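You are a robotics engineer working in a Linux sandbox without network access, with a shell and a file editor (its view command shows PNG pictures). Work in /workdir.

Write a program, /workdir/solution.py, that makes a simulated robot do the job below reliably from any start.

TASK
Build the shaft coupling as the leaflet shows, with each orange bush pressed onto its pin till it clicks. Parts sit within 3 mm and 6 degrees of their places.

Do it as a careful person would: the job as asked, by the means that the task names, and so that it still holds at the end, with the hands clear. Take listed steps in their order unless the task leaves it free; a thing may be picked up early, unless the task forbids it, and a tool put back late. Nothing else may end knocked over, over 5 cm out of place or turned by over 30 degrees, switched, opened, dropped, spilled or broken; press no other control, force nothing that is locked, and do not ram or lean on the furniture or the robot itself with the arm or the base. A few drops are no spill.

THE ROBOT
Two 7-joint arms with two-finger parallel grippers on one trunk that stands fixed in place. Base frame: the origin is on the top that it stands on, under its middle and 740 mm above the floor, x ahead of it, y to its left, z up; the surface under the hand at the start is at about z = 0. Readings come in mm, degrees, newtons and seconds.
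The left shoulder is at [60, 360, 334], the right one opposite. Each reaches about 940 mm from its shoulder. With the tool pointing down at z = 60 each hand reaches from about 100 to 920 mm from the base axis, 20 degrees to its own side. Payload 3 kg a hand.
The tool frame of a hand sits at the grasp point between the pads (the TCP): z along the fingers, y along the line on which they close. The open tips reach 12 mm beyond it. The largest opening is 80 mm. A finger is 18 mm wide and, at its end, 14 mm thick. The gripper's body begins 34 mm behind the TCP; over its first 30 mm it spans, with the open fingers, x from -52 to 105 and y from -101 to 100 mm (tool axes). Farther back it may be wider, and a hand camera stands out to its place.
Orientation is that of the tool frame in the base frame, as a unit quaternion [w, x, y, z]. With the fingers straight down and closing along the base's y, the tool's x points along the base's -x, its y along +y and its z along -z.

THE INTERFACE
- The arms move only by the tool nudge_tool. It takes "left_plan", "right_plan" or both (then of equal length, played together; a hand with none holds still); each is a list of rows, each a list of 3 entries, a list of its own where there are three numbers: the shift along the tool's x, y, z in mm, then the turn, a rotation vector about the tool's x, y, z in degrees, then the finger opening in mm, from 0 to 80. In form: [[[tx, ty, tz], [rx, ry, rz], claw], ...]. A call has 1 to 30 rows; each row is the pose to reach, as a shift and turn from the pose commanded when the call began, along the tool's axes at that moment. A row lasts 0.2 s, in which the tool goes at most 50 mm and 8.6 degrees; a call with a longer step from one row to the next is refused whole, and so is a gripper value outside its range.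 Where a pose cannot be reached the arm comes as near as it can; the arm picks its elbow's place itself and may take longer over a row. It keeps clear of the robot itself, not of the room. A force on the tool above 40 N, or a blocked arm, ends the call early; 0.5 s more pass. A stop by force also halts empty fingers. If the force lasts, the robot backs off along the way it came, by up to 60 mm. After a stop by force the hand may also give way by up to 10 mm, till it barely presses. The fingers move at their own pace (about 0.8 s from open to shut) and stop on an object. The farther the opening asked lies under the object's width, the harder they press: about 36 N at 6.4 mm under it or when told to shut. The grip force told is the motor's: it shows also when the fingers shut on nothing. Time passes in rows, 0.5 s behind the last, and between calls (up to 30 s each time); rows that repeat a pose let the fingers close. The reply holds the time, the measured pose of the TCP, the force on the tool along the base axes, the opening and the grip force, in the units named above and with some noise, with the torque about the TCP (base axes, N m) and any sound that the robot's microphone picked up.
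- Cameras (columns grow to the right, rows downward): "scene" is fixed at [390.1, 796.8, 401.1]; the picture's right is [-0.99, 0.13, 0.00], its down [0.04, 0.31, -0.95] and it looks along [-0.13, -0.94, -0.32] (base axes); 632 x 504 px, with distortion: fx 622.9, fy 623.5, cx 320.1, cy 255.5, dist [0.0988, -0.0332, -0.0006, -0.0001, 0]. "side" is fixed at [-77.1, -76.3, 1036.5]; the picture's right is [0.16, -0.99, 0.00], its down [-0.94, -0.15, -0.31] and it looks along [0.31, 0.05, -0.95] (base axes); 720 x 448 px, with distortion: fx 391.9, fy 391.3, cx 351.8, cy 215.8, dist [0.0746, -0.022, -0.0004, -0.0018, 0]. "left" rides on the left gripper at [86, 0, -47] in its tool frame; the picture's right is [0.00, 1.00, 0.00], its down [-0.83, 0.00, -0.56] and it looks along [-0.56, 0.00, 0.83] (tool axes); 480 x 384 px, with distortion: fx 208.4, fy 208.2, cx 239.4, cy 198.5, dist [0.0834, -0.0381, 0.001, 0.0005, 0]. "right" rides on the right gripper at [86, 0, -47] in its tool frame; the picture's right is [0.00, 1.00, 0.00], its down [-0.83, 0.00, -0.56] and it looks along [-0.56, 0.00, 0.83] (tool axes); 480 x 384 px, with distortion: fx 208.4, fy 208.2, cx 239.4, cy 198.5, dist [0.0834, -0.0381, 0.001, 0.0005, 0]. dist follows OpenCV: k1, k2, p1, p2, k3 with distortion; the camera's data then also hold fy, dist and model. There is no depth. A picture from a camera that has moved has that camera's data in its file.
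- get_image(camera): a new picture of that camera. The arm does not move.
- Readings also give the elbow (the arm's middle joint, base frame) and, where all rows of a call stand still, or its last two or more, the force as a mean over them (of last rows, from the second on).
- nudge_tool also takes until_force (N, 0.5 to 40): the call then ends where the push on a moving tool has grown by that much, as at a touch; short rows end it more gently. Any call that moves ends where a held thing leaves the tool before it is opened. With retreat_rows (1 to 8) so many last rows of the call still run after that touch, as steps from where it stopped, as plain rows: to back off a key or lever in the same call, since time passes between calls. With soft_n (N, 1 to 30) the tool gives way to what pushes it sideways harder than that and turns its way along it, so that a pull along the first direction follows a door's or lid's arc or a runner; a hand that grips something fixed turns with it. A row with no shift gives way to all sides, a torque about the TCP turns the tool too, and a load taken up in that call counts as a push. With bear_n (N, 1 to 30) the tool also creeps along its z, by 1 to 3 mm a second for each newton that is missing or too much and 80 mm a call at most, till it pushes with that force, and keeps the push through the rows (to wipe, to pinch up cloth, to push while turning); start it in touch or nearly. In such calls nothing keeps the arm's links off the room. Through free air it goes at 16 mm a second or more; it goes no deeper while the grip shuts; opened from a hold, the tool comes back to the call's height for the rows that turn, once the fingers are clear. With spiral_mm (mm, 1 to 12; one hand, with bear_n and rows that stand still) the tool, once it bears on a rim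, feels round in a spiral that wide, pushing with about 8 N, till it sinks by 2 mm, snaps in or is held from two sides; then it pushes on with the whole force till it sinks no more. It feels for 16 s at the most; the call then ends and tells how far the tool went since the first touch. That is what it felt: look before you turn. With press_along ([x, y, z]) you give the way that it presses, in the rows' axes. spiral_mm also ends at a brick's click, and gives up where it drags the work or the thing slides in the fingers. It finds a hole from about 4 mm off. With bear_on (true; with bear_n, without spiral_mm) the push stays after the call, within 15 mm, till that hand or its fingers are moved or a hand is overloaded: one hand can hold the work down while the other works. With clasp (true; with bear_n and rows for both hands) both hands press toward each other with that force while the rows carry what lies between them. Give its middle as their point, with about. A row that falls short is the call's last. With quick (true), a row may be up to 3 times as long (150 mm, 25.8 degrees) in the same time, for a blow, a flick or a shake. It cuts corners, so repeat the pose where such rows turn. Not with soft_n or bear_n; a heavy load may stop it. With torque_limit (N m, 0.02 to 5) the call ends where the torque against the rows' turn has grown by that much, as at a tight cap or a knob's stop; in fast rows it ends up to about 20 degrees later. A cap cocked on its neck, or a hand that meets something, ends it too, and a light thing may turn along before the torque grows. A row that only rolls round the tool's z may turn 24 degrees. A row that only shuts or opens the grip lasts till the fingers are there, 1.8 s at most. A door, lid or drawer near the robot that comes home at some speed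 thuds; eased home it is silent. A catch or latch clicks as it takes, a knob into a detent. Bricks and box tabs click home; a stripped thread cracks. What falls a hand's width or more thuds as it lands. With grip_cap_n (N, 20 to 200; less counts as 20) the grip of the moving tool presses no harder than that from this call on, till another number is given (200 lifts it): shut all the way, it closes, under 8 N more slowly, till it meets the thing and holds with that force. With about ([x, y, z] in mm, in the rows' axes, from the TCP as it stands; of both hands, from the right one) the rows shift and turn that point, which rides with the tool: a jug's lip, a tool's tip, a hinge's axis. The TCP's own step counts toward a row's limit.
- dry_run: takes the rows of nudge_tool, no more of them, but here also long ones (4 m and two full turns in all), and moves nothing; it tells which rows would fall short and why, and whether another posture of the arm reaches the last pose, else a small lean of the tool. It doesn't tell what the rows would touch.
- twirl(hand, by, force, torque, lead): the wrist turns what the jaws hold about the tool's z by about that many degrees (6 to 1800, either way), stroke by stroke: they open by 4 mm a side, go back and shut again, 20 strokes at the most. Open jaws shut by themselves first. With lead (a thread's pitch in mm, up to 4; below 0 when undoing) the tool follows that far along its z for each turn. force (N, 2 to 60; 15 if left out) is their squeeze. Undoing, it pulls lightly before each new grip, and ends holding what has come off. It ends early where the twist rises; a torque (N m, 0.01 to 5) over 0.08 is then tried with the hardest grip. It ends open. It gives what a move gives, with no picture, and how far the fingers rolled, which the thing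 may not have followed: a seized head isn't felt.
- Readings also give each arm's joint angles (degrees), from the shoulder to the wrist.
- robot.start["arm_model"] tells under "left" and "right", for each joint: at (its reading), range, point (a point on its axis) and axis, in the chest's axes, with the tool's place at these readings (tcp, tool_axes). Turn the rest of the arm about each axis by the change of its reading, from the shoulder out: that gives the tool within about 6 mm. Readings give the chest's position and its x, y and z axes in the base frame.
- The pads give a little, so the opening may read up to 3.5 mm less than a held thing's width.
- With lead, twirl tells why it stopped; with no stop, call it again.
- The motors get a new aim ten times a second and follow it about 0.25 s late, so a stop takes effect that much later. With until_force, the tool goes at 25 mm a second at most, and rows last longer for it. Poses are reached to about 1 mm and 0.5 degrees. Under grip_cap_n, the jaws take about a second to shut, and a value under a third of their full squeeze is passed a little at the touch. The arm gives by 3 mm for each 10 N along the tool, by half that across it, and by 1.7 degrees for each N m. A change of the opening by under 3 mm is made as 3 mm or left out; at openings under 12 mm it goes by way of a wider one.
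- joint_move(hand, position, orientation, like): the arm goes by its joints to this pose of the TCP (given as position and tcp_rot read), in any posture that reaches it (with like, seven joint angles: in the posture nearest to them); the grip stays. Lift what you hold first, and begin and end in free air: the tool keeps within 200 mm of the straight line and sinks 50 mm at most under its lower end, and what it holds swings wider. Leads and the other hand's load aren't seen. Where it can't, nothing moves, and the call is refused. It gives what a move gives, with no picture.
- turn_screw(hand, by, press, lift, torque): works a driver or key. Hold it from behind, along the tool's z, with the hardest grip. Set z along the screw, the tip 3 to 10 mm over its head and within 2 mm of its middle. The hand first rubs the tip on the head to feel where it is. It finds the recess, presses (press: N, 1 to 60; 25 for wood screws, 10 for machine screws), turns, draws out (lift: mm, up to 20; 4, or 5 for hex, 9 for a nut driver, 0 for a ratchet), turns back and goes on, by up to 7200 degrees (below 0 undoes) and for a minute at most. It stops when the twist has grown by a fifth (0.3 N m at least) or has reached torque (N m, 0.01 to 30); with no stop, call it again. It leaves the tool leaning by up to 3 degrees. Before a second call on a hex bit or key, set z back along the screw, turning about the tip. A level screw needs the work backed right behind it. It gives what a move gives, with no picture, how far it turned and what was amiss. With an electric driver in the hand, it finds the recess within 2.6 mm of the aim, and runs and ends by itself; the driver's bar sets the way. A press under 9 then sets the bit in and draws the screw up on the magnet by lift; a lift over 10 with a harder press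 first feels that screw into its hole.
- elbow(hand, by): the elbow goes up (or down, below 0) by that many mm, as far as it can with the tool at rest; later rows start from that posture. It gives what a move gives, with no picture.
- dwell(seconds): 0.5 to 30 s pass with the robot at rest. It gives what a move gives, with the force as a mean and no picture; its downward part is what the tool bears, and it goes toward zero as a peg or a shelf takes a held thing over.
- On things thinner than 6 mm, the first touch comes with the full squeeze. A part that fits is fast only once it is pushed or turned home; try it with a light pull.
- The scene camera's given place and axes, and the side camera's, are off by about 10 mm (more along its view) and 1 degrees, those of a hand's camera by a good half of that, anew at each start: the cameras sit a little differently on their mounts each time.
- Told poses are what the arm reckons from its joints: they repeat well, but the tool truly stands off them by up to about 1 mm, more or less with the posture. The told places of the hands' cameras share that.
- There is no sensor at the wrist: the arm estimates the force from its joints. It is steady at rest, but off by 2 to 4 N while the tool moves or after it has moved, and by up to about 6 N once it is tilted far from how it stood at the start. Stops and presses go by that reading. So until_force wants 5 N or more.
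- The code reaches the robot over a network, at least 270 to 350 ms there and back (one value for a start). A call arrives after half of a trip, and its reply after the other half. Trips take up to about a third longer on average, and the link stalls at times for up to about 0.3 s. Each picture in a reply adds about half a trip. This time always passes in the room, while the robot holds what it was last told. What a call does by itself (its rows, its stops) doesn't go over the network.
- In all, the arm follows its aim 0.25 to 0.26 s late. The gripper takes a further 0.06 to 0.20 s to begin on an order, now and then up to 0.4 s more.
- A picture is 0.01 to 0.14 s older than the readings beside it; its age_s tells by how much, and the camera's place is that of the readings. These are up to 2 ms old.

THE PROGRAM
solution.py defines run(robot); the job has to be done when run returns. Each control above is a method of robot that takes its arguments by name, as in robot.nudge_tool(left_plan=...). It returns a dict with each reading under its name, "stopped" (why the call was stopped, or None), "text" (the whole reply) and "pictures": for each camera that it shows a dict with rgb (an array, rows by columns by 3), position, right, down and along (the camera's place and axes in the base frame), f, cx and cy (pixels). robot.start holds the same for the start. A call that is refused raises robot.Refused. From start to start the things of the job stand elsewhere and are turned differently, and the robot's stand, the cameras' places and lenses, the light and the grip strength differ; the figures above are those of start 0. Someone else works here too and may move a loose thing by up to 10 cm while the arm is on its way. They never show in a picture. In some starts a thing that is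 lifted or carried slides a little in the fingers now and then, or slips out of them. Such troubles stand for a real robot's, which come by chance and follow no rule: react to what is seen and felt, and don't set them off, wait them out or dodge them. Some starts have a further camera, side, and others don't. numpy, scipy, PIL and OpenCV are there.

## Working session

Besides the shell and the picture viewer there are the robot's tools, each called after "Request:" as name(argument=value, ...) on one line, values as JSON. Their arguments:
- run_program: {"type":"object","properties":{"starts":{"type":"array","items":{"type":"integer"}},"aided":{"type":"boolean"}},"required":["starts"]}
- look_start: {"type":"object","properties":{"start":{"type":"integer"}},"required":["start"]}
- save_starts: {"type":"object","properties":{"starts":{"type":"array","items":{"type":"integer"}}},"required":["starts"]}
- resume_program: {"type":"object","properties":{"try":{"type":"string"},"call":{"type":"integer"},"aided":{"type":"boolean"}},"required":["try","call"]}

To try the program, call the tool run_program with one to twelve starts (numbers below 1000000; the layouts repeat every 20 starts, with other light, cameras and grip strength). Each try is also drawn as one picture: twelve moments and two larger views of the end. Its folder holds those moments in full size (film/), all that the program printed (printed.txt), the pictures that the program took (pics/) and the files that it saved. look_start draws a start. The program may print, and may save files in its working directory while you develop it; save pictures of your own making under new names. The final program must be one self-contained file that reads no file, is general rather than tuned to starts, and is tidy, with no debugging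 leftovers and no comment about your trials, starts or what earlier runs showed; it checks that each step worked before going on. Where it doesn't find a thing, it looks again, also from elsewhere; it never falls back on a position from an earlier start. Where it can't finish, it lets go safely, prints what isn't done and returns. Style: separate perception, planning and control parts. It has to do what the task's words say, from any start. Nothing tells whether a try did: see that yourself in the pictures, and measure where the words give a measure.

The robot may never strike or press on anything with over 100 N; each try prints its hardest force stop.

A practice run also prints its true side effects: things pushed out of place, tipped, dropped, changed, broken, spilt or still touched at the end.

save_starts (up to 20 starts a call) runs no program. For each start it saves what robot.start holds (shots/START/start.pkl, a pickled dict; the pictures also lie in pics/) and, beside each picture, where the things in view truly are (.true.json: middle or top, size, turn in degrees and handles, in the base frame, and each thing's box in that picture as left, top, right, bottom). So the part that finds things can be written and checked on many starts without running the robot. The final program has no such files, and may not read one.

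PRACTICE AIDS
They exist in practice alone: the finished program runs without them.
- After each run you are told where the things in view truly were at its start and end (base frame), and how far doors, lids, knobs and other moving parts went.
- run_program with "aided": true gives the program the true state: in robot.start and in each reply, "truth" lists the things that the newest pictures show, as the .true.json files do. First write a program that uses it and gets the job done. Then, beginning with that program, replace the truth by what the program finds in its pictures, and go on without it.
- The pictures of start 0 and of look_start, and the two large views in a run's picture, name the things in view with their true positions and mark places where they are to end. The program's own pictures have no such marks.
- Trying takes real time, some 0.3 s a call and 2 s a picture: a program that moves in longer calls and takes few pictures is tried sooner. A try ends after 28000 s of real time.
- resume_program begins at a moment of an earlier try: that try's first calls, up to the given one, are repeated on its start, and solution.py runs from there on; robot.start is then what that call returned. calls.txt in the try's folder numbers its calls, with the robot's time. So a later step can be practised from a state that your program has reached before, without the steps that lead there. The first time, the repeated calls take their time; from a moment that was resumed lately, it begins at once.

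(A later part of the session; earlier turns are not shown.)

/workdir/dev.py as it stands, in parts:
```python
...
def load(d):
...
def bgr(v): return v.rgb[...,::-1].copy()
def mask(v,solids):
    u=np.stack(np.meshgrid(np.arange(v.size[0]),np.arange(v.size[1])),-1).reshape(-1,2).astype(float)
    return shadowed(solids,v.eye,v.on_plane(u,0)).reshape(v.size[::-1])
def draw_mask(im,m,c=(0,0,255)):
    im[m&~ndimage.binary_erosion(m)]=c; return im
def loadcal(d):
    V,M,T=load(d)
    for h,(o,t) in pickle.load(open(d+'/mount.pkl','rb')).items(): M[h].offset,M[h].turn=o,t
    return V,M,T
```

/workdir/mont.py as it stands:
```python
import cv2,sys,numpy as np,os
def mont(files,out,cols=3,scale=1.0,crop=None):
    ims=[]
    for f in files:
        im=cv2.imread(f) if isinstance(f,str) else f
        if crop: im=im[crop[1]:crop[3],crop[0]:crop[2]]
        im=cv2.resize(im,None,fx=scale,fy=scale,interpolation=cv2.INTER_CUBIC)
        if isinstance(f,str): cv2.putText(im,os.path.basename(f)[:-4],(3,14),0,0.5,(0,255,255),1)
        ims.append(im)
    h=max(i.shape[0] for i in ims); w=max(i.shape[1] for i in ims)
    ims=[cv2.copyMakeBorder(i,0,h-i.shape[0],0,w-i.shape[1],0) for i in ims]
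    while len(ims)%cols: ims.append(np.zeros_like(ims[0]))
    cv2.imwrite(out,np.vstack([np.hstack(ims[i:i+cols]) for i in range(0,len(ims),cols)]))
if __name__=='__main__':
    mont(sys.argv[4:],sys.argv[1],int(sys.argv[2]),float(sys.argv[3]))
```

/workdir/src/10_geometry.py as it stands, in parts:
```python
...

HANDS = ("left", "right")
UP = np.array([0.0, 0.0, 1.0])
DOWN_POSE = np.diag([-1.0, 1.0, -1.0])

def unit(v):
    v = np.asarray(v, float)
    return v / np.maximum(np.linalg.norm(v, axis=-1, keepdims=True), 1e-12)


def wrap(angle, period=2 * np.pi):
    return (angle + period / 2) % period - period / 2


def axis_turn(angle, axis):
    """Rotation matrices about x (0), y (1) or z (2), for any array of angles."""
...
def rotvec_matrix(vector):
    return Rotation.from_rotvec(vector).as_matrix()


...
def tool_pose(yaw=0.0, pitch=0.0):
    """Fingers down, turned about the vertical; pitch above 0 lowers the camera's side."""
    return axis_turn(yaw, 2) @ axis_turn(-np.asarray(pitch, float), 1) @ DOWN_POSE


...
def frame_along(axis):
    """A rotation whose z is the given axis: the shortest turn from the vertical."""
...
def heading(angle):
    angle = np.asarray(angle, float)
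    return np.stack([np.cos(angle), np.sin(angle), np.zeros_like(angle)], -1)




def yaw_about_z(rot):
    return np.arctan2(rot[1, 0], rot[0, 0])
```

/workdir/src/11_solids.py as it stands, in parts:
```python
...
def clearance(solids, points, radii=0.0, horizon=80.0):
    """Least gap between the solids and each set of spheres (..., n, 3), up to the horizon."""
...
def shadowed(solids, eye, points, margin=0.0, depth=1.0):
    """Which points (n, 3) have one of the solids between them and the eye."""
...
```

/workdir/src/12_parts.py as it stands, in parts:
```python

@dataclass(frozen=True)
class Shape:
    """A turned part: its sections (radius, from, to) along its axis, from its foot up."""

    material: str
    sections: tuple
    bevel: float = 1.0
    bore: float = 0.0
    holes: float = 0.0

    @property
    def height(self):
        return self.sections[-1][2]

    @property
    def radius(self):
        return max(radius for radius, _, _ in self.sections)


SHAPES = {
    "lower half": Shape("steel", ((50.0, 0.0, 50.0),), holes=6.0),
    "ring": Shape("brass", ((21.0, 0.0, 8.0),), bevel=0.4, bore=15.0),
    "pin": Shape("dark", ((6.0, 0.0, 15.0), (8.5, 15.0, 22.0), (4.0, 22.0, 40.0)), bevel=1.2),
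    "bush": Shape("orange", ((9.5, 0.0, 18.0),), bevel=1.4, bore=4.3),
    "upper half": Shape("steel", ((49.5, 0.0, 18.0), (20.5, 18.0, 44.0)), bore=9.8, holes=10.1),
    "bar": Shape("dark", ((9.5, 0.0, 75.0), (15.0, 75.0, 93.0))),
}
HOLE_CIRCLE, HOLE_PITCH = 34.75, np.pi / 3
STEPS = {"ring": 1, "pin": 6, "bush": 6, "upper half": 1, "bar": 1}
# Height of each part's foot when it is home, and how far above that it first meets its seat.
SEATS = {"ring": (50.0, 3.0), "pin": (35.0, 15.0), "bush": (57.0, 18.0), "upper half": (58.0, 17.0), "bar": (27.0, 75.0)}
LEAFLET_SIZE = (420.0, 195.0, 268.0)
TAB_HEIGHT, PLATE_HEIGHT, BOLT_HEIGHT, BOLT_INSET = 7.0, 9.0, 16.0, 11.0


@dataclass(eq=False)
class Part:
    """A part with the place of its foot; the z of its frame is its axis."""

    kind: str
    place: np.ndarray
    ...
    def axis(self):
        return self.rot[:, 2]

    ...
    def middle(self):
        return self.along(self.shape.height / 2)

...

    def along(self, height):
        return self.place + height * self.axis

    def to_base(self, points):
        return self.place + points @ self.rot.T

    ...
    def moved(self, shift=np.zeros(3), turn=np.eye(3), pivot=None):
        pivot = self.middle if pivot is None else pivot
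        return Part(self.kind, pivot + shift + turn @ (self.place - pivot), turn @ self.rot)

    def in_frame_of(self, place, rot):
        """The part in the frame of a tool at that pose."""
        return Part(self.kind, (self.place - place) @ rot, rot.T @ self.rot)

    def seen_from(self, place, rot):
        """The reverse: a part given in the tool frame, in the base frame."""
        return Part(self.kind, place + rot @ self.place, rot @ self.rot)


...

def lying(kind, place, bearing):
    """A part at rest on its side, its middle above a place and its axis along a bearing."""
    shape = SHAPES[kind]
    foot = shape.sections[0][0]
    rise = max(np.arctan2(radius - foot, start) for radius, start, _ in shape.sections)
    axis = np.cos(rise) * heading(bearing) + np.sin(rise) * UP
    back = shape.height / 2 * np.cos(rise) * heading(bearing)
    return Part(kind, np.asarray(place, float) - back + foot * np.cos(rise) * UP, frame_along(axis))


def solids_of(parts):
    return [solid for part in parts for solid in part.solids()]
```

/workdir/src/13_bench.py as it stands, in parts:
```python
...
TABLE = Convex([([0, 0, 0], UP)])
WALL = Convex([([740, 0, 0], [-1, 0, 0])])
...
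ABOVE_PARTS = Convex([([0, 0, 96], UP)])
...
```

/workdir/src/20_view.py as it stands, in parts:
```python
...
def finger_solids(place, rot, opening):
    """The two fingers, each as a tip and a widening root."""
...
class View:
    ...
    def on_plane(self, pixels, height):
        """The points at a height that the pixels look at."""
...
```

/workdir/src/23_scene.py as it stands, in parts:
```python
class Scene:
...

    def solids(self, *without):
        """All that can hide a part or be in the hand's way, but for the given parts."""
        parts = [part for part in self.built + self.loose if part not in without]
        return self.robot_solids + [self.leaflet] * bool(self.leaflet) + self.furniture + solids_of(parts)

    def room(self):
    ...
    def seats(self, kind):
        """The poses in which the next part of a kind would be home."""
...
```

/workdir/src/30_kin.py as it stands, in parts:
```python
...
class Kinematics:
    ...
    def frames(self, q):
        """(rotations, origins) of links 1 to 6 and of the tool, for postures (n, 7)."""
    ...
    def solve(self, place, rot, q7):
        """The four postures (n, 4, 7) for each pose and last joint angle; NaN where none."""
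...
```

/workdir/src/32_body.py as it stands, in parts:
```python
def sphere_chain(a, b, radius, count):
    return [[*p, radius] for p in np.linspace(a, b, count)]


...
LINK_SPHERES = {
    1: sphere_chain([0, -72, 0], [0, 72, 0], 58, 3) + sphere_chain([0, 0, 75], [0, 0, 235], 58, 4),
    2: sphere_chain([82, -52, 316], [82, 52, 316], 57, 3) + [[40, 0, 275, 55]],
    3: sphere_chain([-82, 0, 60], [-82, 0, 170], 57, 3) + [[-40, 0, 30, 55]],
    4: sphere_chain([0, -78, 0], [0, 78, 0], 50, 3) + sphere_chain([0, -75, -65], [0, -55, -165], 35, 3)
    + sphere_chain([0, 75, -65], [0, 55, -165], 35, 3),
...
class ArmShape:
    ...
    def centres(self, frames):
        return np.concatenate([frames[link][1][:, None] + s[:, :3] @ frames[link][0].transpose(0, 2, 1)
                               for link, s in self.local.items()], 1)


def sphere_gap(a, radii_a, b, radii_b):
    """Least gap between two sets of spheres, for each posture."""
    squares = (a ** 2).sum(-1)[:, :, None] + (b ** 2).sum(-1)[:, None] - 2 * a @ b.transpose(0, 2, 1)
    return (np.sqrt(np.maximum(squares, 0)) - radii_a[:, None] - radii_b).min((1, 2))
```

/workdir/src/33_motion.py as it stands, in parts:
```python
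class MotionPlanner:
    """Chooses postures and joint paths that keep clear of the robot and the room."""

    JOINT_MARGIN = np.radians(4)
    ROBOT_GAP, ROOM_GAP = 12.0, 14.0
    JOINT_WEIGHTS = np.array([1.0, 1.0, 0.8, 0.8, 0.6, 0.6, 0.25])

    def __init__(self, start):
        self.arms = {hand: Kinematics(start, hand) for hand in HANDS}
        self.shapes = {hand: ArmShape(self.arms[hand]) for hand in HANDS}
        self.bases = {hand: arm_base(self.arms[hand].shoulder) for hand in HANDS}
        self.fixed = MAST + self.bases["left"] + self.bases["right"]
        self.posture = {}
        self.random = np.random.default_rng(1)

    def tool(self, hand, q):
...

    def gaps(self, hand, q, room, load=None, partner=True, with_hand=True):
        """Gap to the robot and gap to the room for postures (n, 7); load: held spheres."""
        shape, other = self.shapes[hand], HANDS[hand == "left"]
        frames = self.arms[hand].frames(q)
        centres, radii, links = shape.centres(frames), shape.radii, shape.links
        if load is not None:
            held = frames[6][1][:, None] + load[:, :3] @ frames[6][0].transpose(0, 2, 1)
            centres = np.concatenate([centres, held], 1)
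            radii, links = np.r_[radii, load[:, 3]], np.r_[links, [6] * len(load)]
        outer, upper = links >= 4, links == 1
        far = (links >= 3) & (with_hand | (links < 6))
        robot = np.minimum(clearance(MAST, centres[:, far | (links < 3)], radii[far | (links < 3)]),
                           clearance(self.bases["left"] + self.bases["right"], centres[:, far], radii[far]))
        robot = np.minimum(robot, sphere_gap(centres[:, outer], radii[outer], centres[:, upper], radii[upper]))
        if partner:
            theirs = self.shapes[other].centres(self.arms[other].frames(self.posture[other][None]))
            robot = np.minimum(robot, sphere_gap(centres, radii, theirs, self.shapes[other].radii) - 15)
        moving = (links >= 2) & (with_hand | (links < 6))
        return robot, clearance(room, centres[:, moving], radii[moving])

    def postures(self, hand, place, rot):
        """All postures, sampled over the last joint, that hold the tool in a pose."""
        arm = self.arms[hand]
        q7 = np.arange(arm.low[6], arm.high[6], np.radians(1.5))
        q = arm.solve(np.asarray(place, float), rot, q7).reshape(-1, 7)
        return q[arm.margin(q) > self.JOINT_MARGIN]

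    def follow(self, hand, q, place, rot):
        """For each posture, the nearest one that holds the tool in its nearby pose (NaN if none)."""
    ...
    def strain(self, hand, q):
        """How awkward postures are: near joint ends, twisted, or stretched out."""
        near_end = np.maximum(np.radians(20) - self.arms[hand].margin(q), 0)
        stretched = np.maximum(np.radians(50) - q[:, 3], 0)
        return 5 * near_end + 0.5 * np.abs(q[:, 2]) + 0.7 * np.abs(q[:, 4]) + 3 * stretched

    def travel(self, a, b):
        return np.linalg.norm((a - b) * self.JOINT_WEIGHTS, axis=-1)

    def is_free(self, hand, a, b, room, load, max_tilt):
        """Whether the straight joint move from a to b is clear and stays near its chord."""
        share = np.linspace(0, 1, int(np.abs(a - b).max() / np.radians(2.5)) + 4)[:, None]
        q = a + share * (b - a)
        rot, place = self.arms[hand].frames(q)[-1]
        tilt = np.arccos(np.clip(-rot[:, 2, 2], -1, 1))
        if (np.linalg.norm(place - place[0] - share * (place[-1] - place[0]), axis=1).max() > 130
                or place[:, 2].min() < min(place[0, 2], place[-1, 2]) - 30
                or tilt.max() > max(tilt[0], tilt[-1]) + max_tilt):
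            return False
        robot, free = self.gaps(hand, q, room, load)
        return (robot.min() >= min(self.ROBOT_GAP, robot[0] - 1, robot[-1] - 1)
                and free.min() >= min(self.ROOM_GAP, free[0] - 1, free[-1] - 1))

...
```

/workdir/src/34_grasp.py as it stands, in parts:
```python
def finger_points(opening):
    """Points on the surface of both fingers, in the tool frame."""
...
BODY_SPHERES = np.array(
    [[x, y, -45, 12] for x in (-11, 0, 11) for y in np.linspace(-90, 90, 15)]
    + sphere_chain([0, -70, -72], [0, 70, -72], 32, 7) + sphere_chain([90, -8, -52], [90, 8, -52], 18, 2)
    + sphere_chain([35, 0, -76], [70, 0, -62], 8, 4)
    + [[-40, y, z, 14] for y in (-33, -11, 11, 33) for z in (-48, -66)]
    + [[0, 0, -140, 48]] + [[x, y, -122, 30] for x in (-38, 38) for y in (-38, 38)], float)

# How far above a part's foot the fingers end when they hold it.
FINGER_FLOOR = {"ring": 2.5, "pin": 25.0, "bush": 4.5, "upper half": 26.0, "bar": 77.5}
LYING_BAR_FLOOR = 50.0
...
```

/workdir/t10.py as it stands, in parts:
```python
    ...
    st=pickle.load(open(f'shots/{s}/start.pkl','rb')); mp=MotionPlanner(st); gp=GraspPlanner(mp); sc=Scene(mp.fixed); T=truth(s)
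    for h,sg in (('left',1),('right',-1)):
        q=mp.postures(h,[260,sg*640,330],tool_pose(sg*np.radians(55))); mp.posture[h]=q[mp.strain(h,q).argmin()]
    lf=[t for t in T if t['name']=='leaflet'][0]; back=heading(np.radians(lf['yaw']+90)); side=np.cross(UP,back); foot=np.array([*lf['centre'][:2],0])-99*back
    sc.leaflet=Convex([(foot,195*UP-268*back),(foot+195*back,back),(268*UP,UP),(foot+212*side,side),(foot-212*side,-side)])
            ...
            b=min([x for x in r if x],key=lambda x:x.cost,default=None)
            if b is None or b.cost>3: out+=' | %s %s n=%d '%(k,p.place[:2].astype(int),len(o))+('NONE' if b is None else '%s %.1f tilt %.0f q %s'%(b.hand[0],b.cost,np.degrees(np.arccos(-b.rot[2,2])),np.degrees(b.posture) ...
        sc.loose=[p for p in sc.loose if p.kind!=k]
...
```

```bash
cd /workdir; grep -n -i -E "dry|fall short|out of reach|left the tool|REFUSED" runs/*/printed.txt | cut -c1-420 | head -14; tail -32 runs/011_start20/printed.txt | cut -c1-150; cat t2.py
```

```text
runs/002_start0/printed.txt:1:['Refused', 'start']
runs/003_start0/printed.txt:14:r go [ 277. -246.  200.] -> [277.0, -245.4, 69.1] F [1.0, -1.0, -1.5] w 80.0 0.0 J [-38 -31  95 174  85  31 -26] t 36.7  ['right hand out of reach, approached as far as the arm can: row 1 (row 1: joint 4 at its end (1 is at the shoulder); short by 19.0 mm and 0.0 degrees)']
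runs/003_start0/printed.txt:15:r go [ 277. -246.  200.] -> [277.8, -244.5, 72.7] F [0.2, 2.1, -2.6] w 80.0 0.1 J [-35 -47  96 174  90  47 -26] t 38.2  ['right hand out of reach, approached as far as the arm can: row 1 (row 1: joint 4 at its end (1 is at the shoulder); short by 40.0 mm and 0.0 degrees)']
runs/003_start0/printed.txt:16:r go [ 277. -246.  200.] -> [278.9, -244.4, 75.0] F [-0.9, 1.5, -0.9] w 80.0 0.1 J [-34 -50  96 174  90  49 -26] t 39.2  ['right hand out of reach, approached as far as the arm can: row 1 (row 1: joint 4 at its end (1 is at the shoulder); short by 40.0 mm and 0.0 degrees)']
runs/003_start0/printed.txt:17:right hand would fall short: row 1 (row 1: joint 4 at its end (1 is at the shoulder); short by 199.0 mm and 0.0 degrees; no clear posture reaches the last pose from here)
runs/003_start0/printed.txt:18:{'stopped': None, 'text': "right hand would fall short: row 2, 3 (row 2: the arm would meet the robot's body; short by 82.0 mm and 0.0 degrees; another posture of the arm reaches the last pose)", 'right hand would fall short': "row 2, 3 (row 2: the arm would meet the robot's body; short by 82.0 mm and 0.0 degrees; another posture of the arm reaches the last pose)", 'truth': [{'name': 'b
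runs/005_start0/printed.txt:53:r go [ 437. -115.   86.] -> [437.8, -114.3, 86.7] F [-0.4, -0.4, -0.6] w 0.0 27.6 t 74.8 stopped in row 7 (right hand): the held thing left the tool; the commanded pose is now the measured one ['stops so far: 2, the hardest at 40 N', 'stopped in row 7 (right hand): the held thing left the tool; the commanded pose is now the measured one']
over [311.0, -22.4, 95.0] F [-1.3, -1.5, 0.8] w 17.8 30.2  []
   over orange [([311.0, -21.0, 84.0], 0)]
  dn [311.1, -22.3, 94.6] F [-2.2, -2.3, 6.2] w 17.8 30.2  []
  dn [311.2, -22.1, 94.6] F [-3.3, -3.9, 12.1] w 17.8 30.0  []
  dn [310.7, -21.7, 94.3] F [-4.2, -2.2, 17.1] w 17.8 30.6  []
  dn [310.7, -20.7, 92.8] F [-7.1, -1.7, 19.6] w 17.8 29.9  []
  dn [310.0, -20.5, 90.9] F [-6.8, -0.5, 23.3] w 17.8 30.4  []
  dn [310.2, -20.2, 90.3] F [-8.8, -1.3, 27.9] w 18.1 30.2  []
  dn [310.0, -20.5, 86.8] F [-8.4, -2.2, 24.6] w 18.1 29.8  []
  dn [310.2, -20.6, 86.2] F [-9.9, -1.7, 28.7] w 18.1 29.8  []
   in orange [([310.0, -20.0, 81.0], 31)]
open [310.1, -20.6, 85.8] F [-0.1, -1.4, 0.2] w 25.9 0.1  []
   done orange [([309.0, -19.0, 79.0], 34)]
{'name': 'upper coupling half', 'centre': [410.0, -331.0, 22.0], 'size': [100.0, 100.0, 44.0], 'yaw': 99.0, 'tilt': 0, 'foot_top_z': [0.0, 44.0]}
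grip upper [411.1, -330.8, 41.6] F [-0.1, -0.6, 0.3] w 41.4 29.6  []
up [410.8, -331.4, 189.8] F [-0.4, -1.2, -5.3] w 41.1 30.0  []
   up upper [([409.0, -332.0, 170.0], 0)]
over [281.1, -38.6, 122.4] F [-2.5, 2.5, 4.2] w 41.4 30.3  []
   over upper [([281.0, -39.0, 104.0], 5)]
  dn [280.9, -37.4, 119.6] F [-4.7, 1.6, 9.1] w 41.4 29.4  []
   in upper [([281.0, -37.0, 101.0], 7)]
open [280.8, -37.2, 119.7] F [-0.2, -0.9, 1.3] w 55.1 0.0  []
   done upper [([275.0, -38.0, 90.0], 23)]
grip line [329.0, 99.1, 90.1] F [-1.1, -0.2, 0.3] w 29.6 30.1  []
up [329.4, 98.3, 215.2] F [-0.2, -0.6, -4.6] w 29.6 30.2  []
   up line [([328.0, 99.0, 172.0], 0)]
over [282.5, -38.7, 208.9] F [-3.0, -3.2, 23.2] w 29.6 30.2  []
   over line [([281.0, -39.0, 164.0], 1)]
  dn [283.1, -37.9, 204.5] F [-0.4, -1.3, -0.7] w 29.6 29.8 stopped in row 9 (right hand): the force on the tool passed its limit at 43 N (the reading
   in line [([281.0, -39.0, 164.0], 1)]
open [283.0, -37.9, 204.4] F [-0.2, -0.8, -1.0] w 44.8 0.2  ['heard: thud', 'stops so far: 1, the hardest at 43 N']
   done line []
exec(open('dev.py').read())
for d in LOGS:
    V,M,T=load(d); t=time.time(); print(d,[(t['centre'],t['yaw']) for t in T if t['name'].startswith('lower')])
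    for h in HANDS:
        W=[v for v in V if v.hand==h]; F=[match_half('lower half',v,[]) for v in W]
        print('  ',h,' '.join('%.2f%s'%(s,'' if p is None else tuple(int(a) for a in p.place[:2])) for s,p in F))
        ok=[i for i,(s,p) in enumerate(F) if s>0.7][::-1]
        o=M[h].offset.copy(); f=calibrate(M[h],[(W[i],F[i][1],0.05 if i>=len(W)-3 else 0.5) for i in ok])
        print('      mount',M[h].offset,M[h].offset-o,np.degrees(matrix_rotvec(M[h].turn@M[h].told.T)),'flange',f.place,'%.2f'%np.degrees(wrap(yaw_about_z(f.rot),HOLE_PITCH)))
        print('      ',*[fit_part(f,[W[i]],[],LEVEL).place-f.place for i in ok])
    pass
    pickle.dump(M and {h:(m.offset,m.turn) for h,m in M.items()},open(d+'/mount.pkl','wb'))
```

```bash
cd /workdir; python - <<'E'
import re
s=open('src/33_motion.py').read()
s=s.replace('''    JOINT_WEIGHTS = np.array([1.0, 1.0, 0.8, 0.8, 0.6, 0.6, 0.25])
''','''    JOINT_WEIGHTS = np.array([1.0, 1.0, 0.8, 0.8, 0.6, 0.6, 0.25])
    PARK_PLACE, PARK_YAW = np.array([260.0, 640.0, 330.0]), np.radians(55)
''')
s=s.replace('''        self.posture = {}
        self.random = np.random.default_rng(1)
''','''        self.posture, self.parked = {}, {}
        for hand in HANDS:
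            q = self.postures(hand, self.PARK_PLACE * [1, SIDE[hand], 1], tool_pose(SIDE[hand] * self.PARK_YAW))
            self.parked[hand] = q[self.strain(hand, q).argmin()]
        self.random = np.random.default_rng(1)
''')
s=s.replace('''    def gaps(self, hand, q, room, load=None, partner=True, with_hand=True):
        """Gap to the robot and gap to the room for postures (n, 7); load: held spheres."""
        shape, other = self.shapes[hand], HANDS[hand == "left"]
''','''    def gaps(self, hand, q, room, load, partner, with_hand=True):
        """Gap to the robot and to the room for postures (n, 7); load: held spheres; partner: the other arm's posture."""
        shape, other = self.shapes[hand], OTHER[hand]
''')
s=s.replace('''        if partner:
            theirs = self.shapes[other].centres(self.arms[other].frames(self.posture[other][None]))
            robot = np.minimum(robot, sphere_gap(centres, radii, theirs, self.shapes[other].radii) - 15)
''','''        theirs = self.shapes[other].centres(self.arms[other].frames(partner[None]))
        robot = np.minimum(robot, sphere_gap(centres, radii, theirs, self.shapes[other].radii) - 10)
''')
s=s.replace("robot, free = self.gaps(hand, q, room, load)","robot, free = self.gaps(hand, q, room, load, self.posture[OTHER[hand]])")
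open('src/33_motion.py','w').write(s)
s=open('src/10_geometry.py').read()
s=s.replace('''HANDS = ("left", "right")
''','''HANDS = ("left", "right")
SIDE, OTHER = {"left": 1, "right": -1}, {"left": "right", "right": "left"}
''').replace("\n\n\n\n\ndef yaw_about_z","\n\n\ndef yaw_about_z")
open('src/10_geometry.py','w').write(s)
s=open('src/12_parts.py').read()
s=s.replace('''    def along(self, height):''','''    @property
    def bottom(self):
        """The height of its lowest point."""
        lean = np.hypot(*self.axis[:2])
        return min(self.along(end)[2] - radius * lean for radius, *ends in self.shape.sections for end in ends)

    def along(self, height):''')
s=s.replace('''def lying(kind, place, bearing):
    """A part at rest on its side, its middle above a place and its axis along a bearing."""
    shape = SHAPES[kind]
    foot = shape.sections[0][0]
    rise = max(np.arctan2(radius - foot, start) for radius, start, _ in shape.sections)
''','''def lying(kind, place, bearing):
    """A part at rest on its side, its middle above a place and its axis along a bearing."""
    shape = SHAPES[kind]
    foot, rise = shape.sections[0][0], shape.rise
''')
s=s.replace('''        return max(radius for radius, _, _ in self.sections)
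''','''        return max(radius for radius, _, _ in self.sections)

    @property
    def rise(self):
        """By how much its axis climbs when it lies on its side."""
        return max(np.arctan2(radius - self.sections[0][0], start) for radius, start, _ in self.sections)
''')
open('src/12_parts.py','w').write(s)
s=open('src/34_grasp.py').read()
head=s[:s.index('@dataclass')]
s=head+'''@dataclass
class Reach:
    """A tool pose for the sake of a part, reached in a straight line from a hover pose above it."""

    part: Part
    place: np.ndarray
    rot: np.ndarray
    opening: float
    cost: float
    slanted: bool = False
    top: float = 0.0
    hand: str = ""
    posture: np.ndarray = field(default=None, repr=False)

    @property
    def way_up(self):
        """The way back, per mm of height: straight up or, if slanted, along the fingers."""
        return self.rot[:, 2] / self.rot[2, 2] if self.slanted else UP

    @property
    def hover(self):
        return self.place + (self.top - self.place[2]) * self.way_up

    @property
    def held(self):
        return self.part.in_frame_of(self.place, self.rot)

    def onto(self, part):
        """The same reach for the part as it has been measured since."""
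        turn = axis_turn(yaw_about_z(part.rot @ self.part.rot.T), 2)
        return replace(self, part=part, place=part.middle + turn @ (self.place - self.part.middle), rot=turn @ self.rot)


def grip_floor(part):
    return LYING_BAR_FLOOR if part.kind == "bar" and not part.upright else FINGER_FLOOR[part.kind]


def grip_width(part):
    return next(2 * radius for radius, _, top in part.shape.sections if top > grip_floor(part))


def grip_place(part, rot):
    """Where the TCP stands to hold a part with the tool so turned."""
    corners = np.array([[x, 0, z] for x in (-9, 9) for z in (12, -7)]) @ rot.T
    place = part.along(grip_floor(part) - (corners @ part.axis).min())
    return place + UP * max(0.0, part.bottom + 2.5 - place[2] - corners[:, 2].min())


def load_spheres(held):
    """Spheres that wrap a held part, in the tool frame."""
    spheres = []
    for radius, low, high in held.shape.sections:
        if radius < 16:
            spheres += sphere_chain(held.along(low + radius / 2), held.along(high), radius + 1, int((high - low) / radius) + 2)
        else:
            size = max((high - low) / 2, 7)
            ring = (radius - size + 2) * heading(np.arange(12) * np.pi / 6) + (low + high) / 2 * UP
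            spheres += [[*point, size + 1] for point in held.to_base(ring)]
    return np.array(spheres)


def pick_options(part):
    """The ways to take a part. One that lies is taken so that a tilt of the hand stands it up."""
    if part.upright:
        turns = [(part, frame_along(part.axis) @ tool_pose(yaw, np.radians(pitch)), abs(pitch) / 15, slanted)
                 for yaw in np.radians(np.arange(0, 360, 15)) for pitch in (0, -10, 10, -20, 20, -30, -38)
                 for slanted in (False, True)[:1 + (abs(pitch) > 10)]]
    else:
        ends = [part] + [part.moved(turn=rotvec_matrix(np.pi * UP))] * (part.kind == "bush")
        turns = [(end, tool_pose(np.arctan2(-end.axis[1], -end.axis[0]), np.radians(pitch)), (24 - pitch) / 15, False)
                 for end in ends for pitch in (24, 18, 10, 0, -10)]
        turns += [(end, rot @ axis_turn(np.pi, 2), cost + 6, False) for end, rot, cost, _ in turns]
    return [Reach(end, grip_place(end, rot), rot, grip_width(end) + spare, cost + 0.2 * slanted + (14 - spare) / 20, slanted)
            for end, rot, cost, slanted in turns for spare in (14, 7)]


def upright_pitch(held):
    """The tool's pitch at which the held part stands upright."""
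    return np.arctan2(-held.axis[0], -held.axis[2])


def seat_reach(held, seat, yaw, opening):
    """The reach, at about a yaw, that puts the held part into a seat with any holes in line."""
    rot = tool_pose(yaw, upright_pitch(held))
    if held.shape.holes:
        rot = axis_turn(wrap(yaw_about_z(seat.rot) - yaw_about_z(rot @ held.rot), HOLE_PITCH), 2) @ rot
    return Reach(seat, seat.place - rot @ held.place, rot, opening, 0.0)


def seat_options(held, seats, opening):
    """The ways to bring a held part into one of the seats."""
    turns = np.radians(np.arange(0, 360, 60 if held.shape.holes else 15))
    return [seat_reach(held, seat, yaw_about_z(seat.rot) + turn, opening) for seat in seats for turn in turns]


def rest_options(held, spots, opening):
    """The ways to put a held part on the mat: upright, else so near it that it settles, else lying."""
    upright = upright_pitch(held)
    leans = [(0.0, 0.0)]
    if abs(upright) > np.radians(40):
        leans += [(np.radians(28), 0.5)] * (held.kind == "bush") + [(np.pi / 2 - held.shape.rise, 8.0)]
    options = []
    for index, spot in enumerate(spots):
        for lean, cost in leans:
            for yaw in np.radians(np.arange(0, 360, 30)):
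                rot = tool_pose(yaw, upright - np.sign(upright) * lean)
                part = held.seen_from(np.zeros(3), rot)
                place = spot - part.middle * [1, 1, 0] - part.bottom * UP
                options.append(Reach(part.moved(place), place, rot, opening, cost + 0.2 * index))
    return options


def press_options(bush):
    """The ways to set both fingertips on a seated bush, beside its pin."""
    return [Reach(bush, bush.along(bush.shape.height + 12), tool_pose(yaw), 12.0, 0.0)
            for yaw in np.radians(np.arange(0, 360, 15))]


def view_options(point, bearing, solids):
    """Poses from which the hand's camera looks down on a point from a little to one side."""
    options = []
    for lean, height in ((80, 270), (150, 260), (10, 300), (240, 290)):
        eye = point * [1, 1, 0] + lean * heading(bearing) + height * UP
        blocked = shadowed(solids, eye, point[None] * [1, 1, 0] + 10 * UP, 10)[0]
        for yaw in np.radians(np.arange(0, 360, 30)):
            rot = tool_pose(yaw, np.radians(-25))
            place = eye - rot @ CAMERA_PLACE
            hidden = shadowed(finger_solids(place, rot, 20), eye, point[None] * [1, 1, 0], 12)[0]
            aside = unit(point - eye) @ rot @ CAMERA_ALONG < np.cos(np.radians(35))
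            options.append(Reach(None, place, rot, 20.0, abs(lean - 80) / 100 + 3 * blocked + 4 * (hidden or aside), top=place[2]))
    return options


class GraspPlanner:
    """Picks the best of a list of reaches: clear for the hand, and easy for the arm."""

    LEAST_GAP, AMPLE_GAP = 1.5, 8.0

    def __init__(self, motion):
        self.motion = motion

    def crowding(self, solids, points, radii):
        """Least gap of each set of points, and by how much all solids together come too near."""
        gaps = np.array([clearance([solid], points, radii, self.AMPLE_GAP) for solid in solids])
        return gaps.min(0), (1 - gaps / self.AMPLE_GAP).sum(0)

    def roomy(self, options, solids, load=None, least=LEAST_GAP):
        """The options in which the hand fits between the solids, with their costs and hover heights."""
        places, rots = np.array([o.place for o in options]), np.array([o.rot for o in options])
        rises = np.array([0, 12, 28, 50, 75])[:, None, None] * np.array([o.way_up for o in options])[:, None, None]

        def swept(local):
            return (places[:, None, None] + (local @ rots.transpose(0, 2, 1))[:, None] + rises).reshape(len(options), -1, 3)

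        shapes = {opening: finger_points(opening) for opening in {o.opening for o in options}}
        finger_gap, finger_cost = self.crowding(solids, swept(np.array([shapes[o.opening] for o in options])), 0.0)
        body_gap, body_cost = self.crowding(solids + [TABLE], swept(BODY_SPHERES[:, :3]), np.tile(BODY_SPHERES[:, 3] + 2, 5))
        kept = {}
        for index in np.flatnonzero(np.minimum(finger_gap, body_gap) > least):
            option = options[index]
            carried = load_spheres(option.held) if load is None else load
            lifted = option.place + carried[:, :3] @ option.rot.T + rises[index, 1:]
            if option.slanted and clearance(solids, lifted, carried[:, 3]).min() < least:
                continue
            spheres = np.vstack([LINK_SPHERES[6], carried])
            hang = (spheres[:, 3] - spheres[:, :3] @ option.rot[2]).max()
            blind = shadowed(solids, option.place + option.rot @ CAMERA_PLACE, option.part.middle[None])[0]
            option = replace(option, cost=option.cost + 1.5 * (finger_cost[index] + body_cost[index]) + 0.6 * blind,
                             top=max(ABOVE_PARTS.offsets[0] + self.motion.ROOM_GAP + hang + 4, option.place[2] + 40))
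            pose = (option.place.tobytes(), option.rot.tobytes(), option.slanted)
            kept[pose] = min(option, kept.get(pose, option), key=lambda o: o.cost)
        return list(kept.values())

    def ranked(self, hand, options, scene, load=None):
        """Yields the options that the arm can reach, each with its posture at the top, the best first."""
        motion, entries = self.motion, []
        for index, option in enumerate(options):
            q = motion.postures(hand, option.hover, option.rot)
            cost = option.cost + motion.strain(hand, q) + 0.2 * motion.travel(q, motion.posture[hand])
            order = np.argsort(cost)
            _, distinct = np.unique(np.round(q[order] / 0.45), axis=0, return_index=True)
            entries += [(cost[i], index, q[i]) for i in order[distinct]]
        entries.sort(key=lambda entry: entry[0])
        room, things, partner, done = scene.room(), [TABLE, WALL] + scene.things(), motion.parked[OTHER[hand]], set()
        for start in range(0, len(entries), 150):
            batch = [entry for entry in entries[start:start + 150] if entry[1] not in done]
            if not batch:
                continue
            cost, index, q = (np.array(column) for column in zip(*batch))
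            robot, free = motion.gaps(hand, q, room, load, partner)
            good = (robot > motion.ROBOT_GAP) & (free > motion.ROOM_GAP)
            lower, rots = q, np.array([options[i].rot for i in index])
            for share in (0.33, 0.67, 1.0):
                places = np.array([options[i].hover + share * (options[i].place - options[i].hover) for i in index])
                lower = motion.follow(hand, lower, places, rots)
                good &= np.isfinite(lower[:, 0])
                lower = np.where(good[:, None], lower, q)
                near, free = motion.gaps(hand, lower, things, None, partner, with_hand=False)
                good &= (near > motion.ROBOT_GAP - 4) & (free > motion.ROOM_GAP)
                robot = np.minimum(robot, near)
            cost = cost + np.maximum(45 - robot, 0) / 25 + np.maximum(motion.strain(hand, lower) - motion.strain(hand, q), 0)
            for k in np.flatnonzero(good)[np.argsort(cost[good])]:
                if index[k] not in done:
                    done.add(index[k])
                    yield replace(options[index[k]], hand=hand, posture=q[k], cost=cost[k])
'''
s=s.replace('''# How far above a part's foot''','''CAMERA_PLACE, CAMERA_ALONG = np.array([86.0, 0.0, -47.0]), unit([-0.56, 0.0, 0.83])

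# How far above a part's foot''')
open('src/34_grasp.py','w').write(s)
s=open('src/23_scene.py').read()
s=s.replace('''    def solids(self, *without):
        """All that can hide a part or be in the hand's way, but for the given parts."""
        parts = [part for part in self.built + self.loose if part not in without]
        return self.robot_solids + [self.leaflet] * bool(self.leaflet) + self.furniture + solids_of(parts)
''','''    def things(self, *without):
        """The solids of all that stands on the bench, but for the given parts."""
        parts = [part for part in self.built + self.loose if part not in without]
        return [self.leaflet] * bool(self.leaflet) + self.furniture + solids_of(parts)

    def solids(self, *without):
        """All that can hide a part or be in the hand's way, but for the given parts."""
        return self.robot_solids + self.things(*without)
''')
open('src/23_scene.py','w').write(s)
s=open('t10.py').read()
s=s.replace('''    for h,sg in (('left',1),('right',-1)):
        q=mp.postures(h,[260,sg*640,330],tool_pose(sg*np.radians(55))); mp.posture[h]=q[mp.strain(h,q).argmin()]
''','''    mp.posture=dict(mp.parked)
''').replace("'%s %.1f tilt %.0f q %s'%(b.hand[0],b.cost,np.degrees(np.arccos(-b.rot[2,2])),np.degrees(b.posture).astype(int))","'%s %.1f tilt %.0f%s'%(b.hand[0],b.cost,np.degrees(np.arccos(-b.rot[2,2])),'s'*b.slanted)")
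open('t10.py','w').write(s)
E
export OMP_NUM_THREADS=1 OPENBLAS_NUM_THREADS=1; (python t10.py 0 2 4 6 8 10 12 14 16 18 > v/a.txt 2>&1 & python t10.py 1 3 5 7 9 11 13 15 17 19 > v/b.txt 2>&1; wait); cat v/a.txt v/b.txt
```

```text
0 32s  | pin [173 252] n=66 r 6.3 tilt 38 | bush [ 105 -228] n=26 l 3.8 tilt 20 | bush [ 179 -278] n=32 l 5.4 tilt 38
2 33s  | pin [260 259] n=167 r 3.2 tilt 0 | pin [122 -63] n=39 l 3.2 tilt 10 | bush [ 191 -326] n=23 l 5.6 tilt 38 | upper half [ 202 -448] n=87 r 6.9 tilt 38
4 33s  | ring [119 -10] n=0 NONE | bush [  93 -222] n=26 l 4.1 tilt 20 | bush [  37 -129] n=51 l 3.9 tilt 0
6 33s  | pin [314 452] n=168 l 4.0 tilt 20 | pin [ 60 172] n=134 r 4.0 tilt 0
8 33s  | pin [197 229] n=152 r 3.8 tilt 10
10 33s  | bush [ 118 -238] n=18 l 4.0 tilt 20 | bush [ 185 -492] n=100 r 4.7 tilt 38
12 33s  | bush [ 316 -323] n=120 l 3.0 tilt 0 | upper half [ 327 -420] n=168 r 3.2 tilt 20
14 33s  | pin [ 45 125] n=57 r 4.3 tilt 0
16 33s  | ring [136 230] n=37 r 4.3 tilt 20 | pin [244 431] n=158 l 5.5 tilt 38 | bush [ 108 -246] n=5 NONE
18 33s  | ring [131 242] n=25 r 4.7 tilt 20 | upper half [ 318 -392] n=168 r 3.5 tilt 20
1 32s 
3 33s  | pin [214 370] n=53 r 6.8 tilt 30 | pin [275 380] n=162 l 5.0 tilt 30 | pin [138 194] n=139 r 3.6 tilt 10 | pin [87 36] n=5 r 5.2 tilt 30 | bush [130 -26] n=19 l 3.3 tilt 20 | bush [ 165 -330] n=3 NONE
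5 33s  | ring [342 408] n=156 l 4.0 tilt 10 | pin [335 406] n=166 l 3.9 tilt 20 | bush [ 244 -348] n=90 l 4.5 tilt 20
7 32s  | pin [170 266] n=44 NONE
9 34s  | bush [ 228 -280] n=130 l 3.4 tilt 10
11 33s  | pin [133 177] n=156 r 3.1 tilt 0
13 34s  | pin [178 189] n=165 r 3.1 tilt 0 | bush [ 153 -224] n=62 l 3.5 tilt 20 | upper half [ 331 -347] n=168 l 3.2 tilt 0
15 34s  | pin [293 468] n=168 l 4.2 tilt 20 | bush [ 148 -203] n=98 l 3.1 tilt 10 | bush [ 83 -68] n=10 l 5.1 tilt 38
17 33s  | ring [170 243] n=57 r 4.6 tilt 20 | pin [299 371] n=163 l 4.7 tilt 38 | pin [243 359] n=135 r 5.5 tilt 20 | bush [ 161 -212] n=92 l 3.0 tilt 10
19 34s  | pin [204 278] n=78 r 4.8 tilt 20 | pin [133 -50] n=46 l 3.1 tilt 10 | bush [ 233 -372] n=82 l 5.0 tilt 30
```

```bash
cd /workdir; cat > t12.py <<'E'
exec(open('dev.py').read())
V,M,T=loadcal('runs/010_start3')
st=pickle.load(open(f'shots/3/start.pkl','rb')); mp=MotionPlanner(st)
ims=[]
for i in (1,2,3,10,11,12):
    v=V[i]; im=bgr(v)
    for s in mp.fixed: draw_mask(im,mask(v,[s]))
    ims.append(im)
mont(ims,'v/a.png',3,1.3)
E
python t12.py
```

```text
(no output)
```

View /workdir/v/a.png

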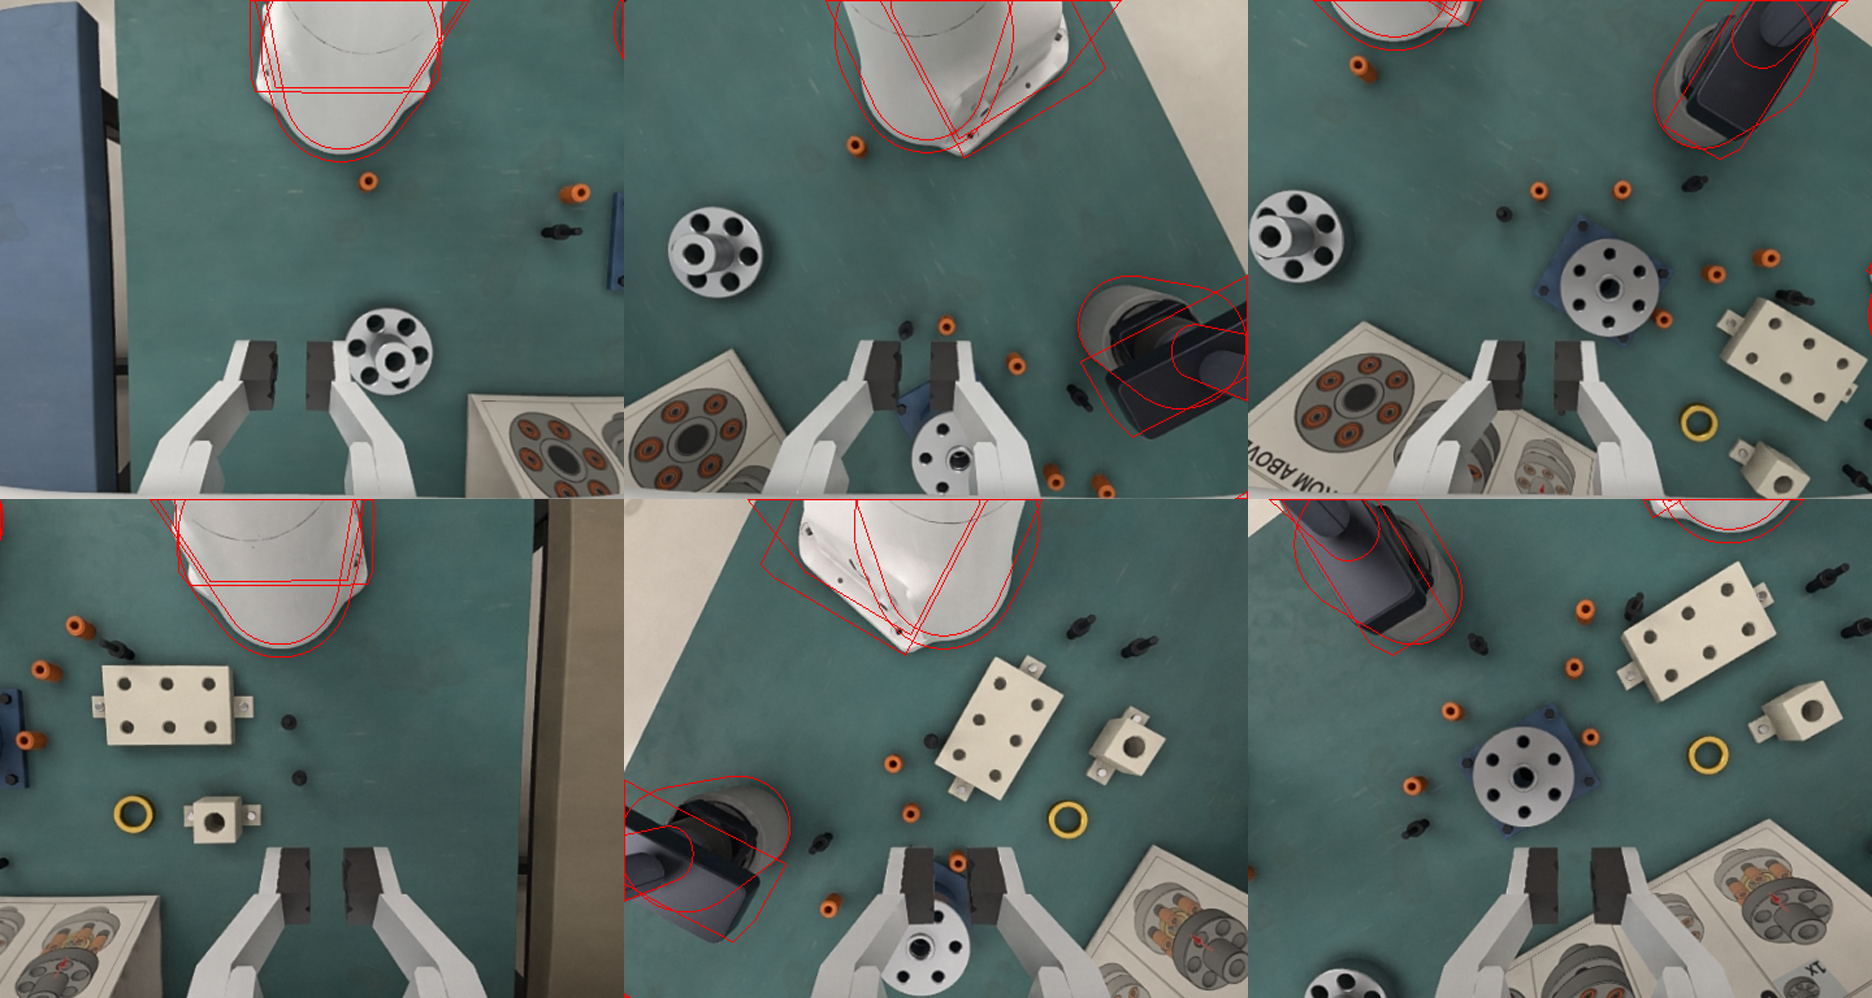

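```bash
cd /workdir; cat > t12.py <<'E'
exec(open('dev.py').read())
V,M,T=loadcal('runs/010_start3')
ims=[]
for i,(x0,y0) in ((2,(330,195)),(11,(0,200)),(3,(300,0)),(12,(20,0))):
    im=cv2.resize((255*(bgr(V[i])/255.)**0.6).astype(np.uint8)[y0:y0+150,x0:x0+150],None,fx=3,fy=3,interpolation=cv2.INTER_CUBIC); ims.append(im)
sc=cv2.imread('start0/pics/000_scene.png'); ims.append(cv2.resize(cv2.imread('shots/0/pics/000_scene.png')[0:380,370:632],None,fx=1.18,fy=1.18))
mont(ims,'v/a.png',5,0.9)
E
python t12.py; ls shots/0/pics
```

```text
000_left.json
000_left.png
000_left.true.json
000_right.json
000_right.png
000_right.true.json
000_scene.json
000_scene.png
000_scene.true.json
000_side.json
000_side.png
000_side.true.json
```

View /workdir/v/a.png

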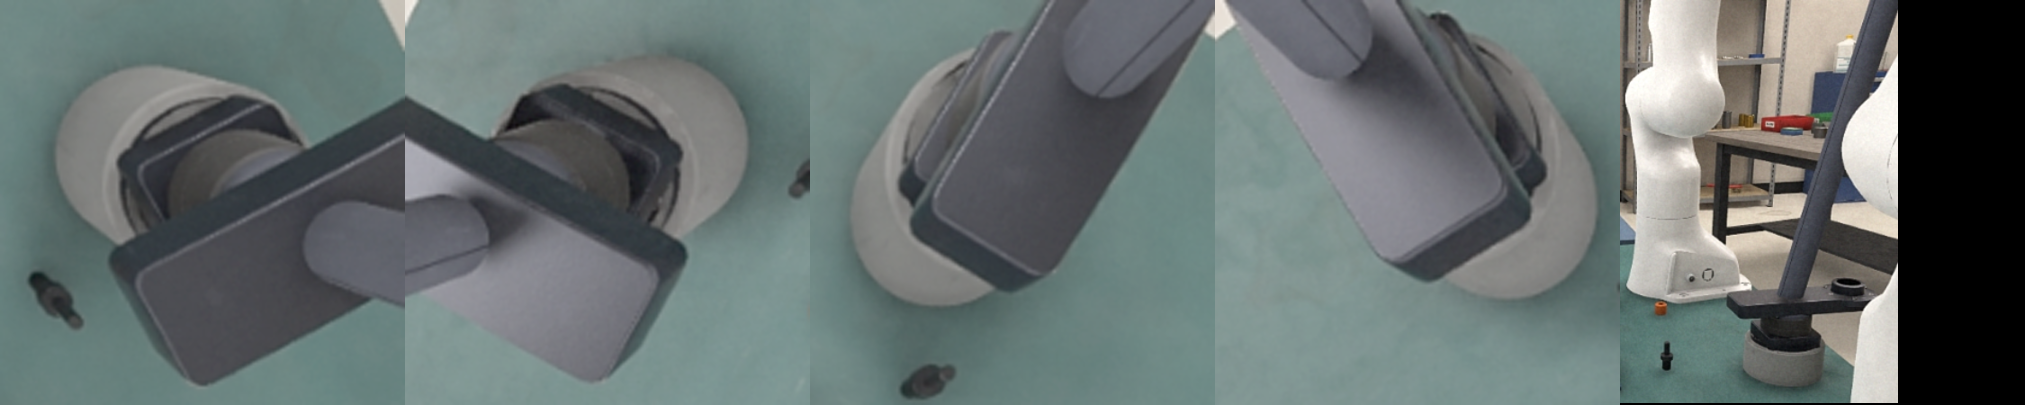

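```bash
cd /workdir; cat > t12.py <<'E'
exec(open('dev.py').read())
V,M,T=loadcal('runs/010_start3')
O={2:(330,195),11:(0,200),3:(300,0),12:(20,0)}
def tri(obs):
    A=np.zeros((3,3)); b=np.zeros(3)
    for i,p in obs.items():
        v=V[i]; d=unit(v.on_plane(np.array(O[i])+np.array(p)/2.7,0)-v.eye); P=np.eye(3)-np.outer(d,d); A+=P; b+=P@v.eye
    return np.linalg.solve(A,b)
print('top -y',tri({2:(135,285),11:(195,380),3:(120,207),12:(200,258)}))
print('top +y',tri({2:(200,383),11:(252,272),3:(230,272),12:(288,197)}))
print('low -y',tri({2:(110,262),3:(102,228),12:(215,282)}),'low +y',tri({11:(280,252),3:(202,292),12:(315,215)}))
for i,p in ((2,(55,160)),(11,(343,150)),(3,(130,305)),(12,(300,298)),(3,(42,215))): print(V[i].on_plane(np.array(O[i])+np.array(p)/2.7,0))
for i,p in ((1,(340/1.3,152/1.3)),(10,(280/1.3,148/1.3)),(2,((880-624)/1.3,128/1.3)),(11,((985-624)/1.3,(612-499)/1.3))): print(V[i].on_plane(np.array(p),0))
import json
c=json.load(open('shots/0/pics/000_scene.json')); eye=np.array(c['position']); A=np.array([c['right'],c['down'],c['along']])
im=cv2.resize(cv2.imread('shots/0/pics/000_scene.png'),None,fx=3,fy=3,interpolation=cv2.INTER_CUBIC)
def pr(p): return cv2.projectPoints(((np.array(p,float)-eye)@A.T)[None],np.zeros(3),np.zeros(3),np.array([[c['f'],0,c['cx']],[0,c['fy'],c['cy']],[0,0,1]]),np.array(c['dist']))[0].ravel()*3
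for z in range(0,401,50):
    for x in range(-80,141,20): cv2.circle(im,tuple(int(a) for a in pr([60+np.sign(1)*(x-60)*.96,-360-(x-60)*.27,z])),2,(0,0,255) if x!=60 else (255,0,0),-1)
cv2.imwrite('v/a.png',im[150:950,1100:1650])
E
python t12.py
```

```text
top -y [ 72.01 -20.6  105.55]
top +y [ 70.84  23.05 106.35]
low -y [ 72.44 -22.14  91.11] low +y [71.89 23.9  90.91]
[ 44.46 -19.34   0.  ]
[45.49 20.44  0.  ]
[41.53 26.73  0.  ]
[ 44.23 -21.19   0.  ]
[ 25.82 -39.98   0.  ]
[ 129.2  -359.97    0.  ]
[128.74 360.03   0.  ]
[ 132.   -339.34    0.  ]
[120.12 346.19   0.  ]
```

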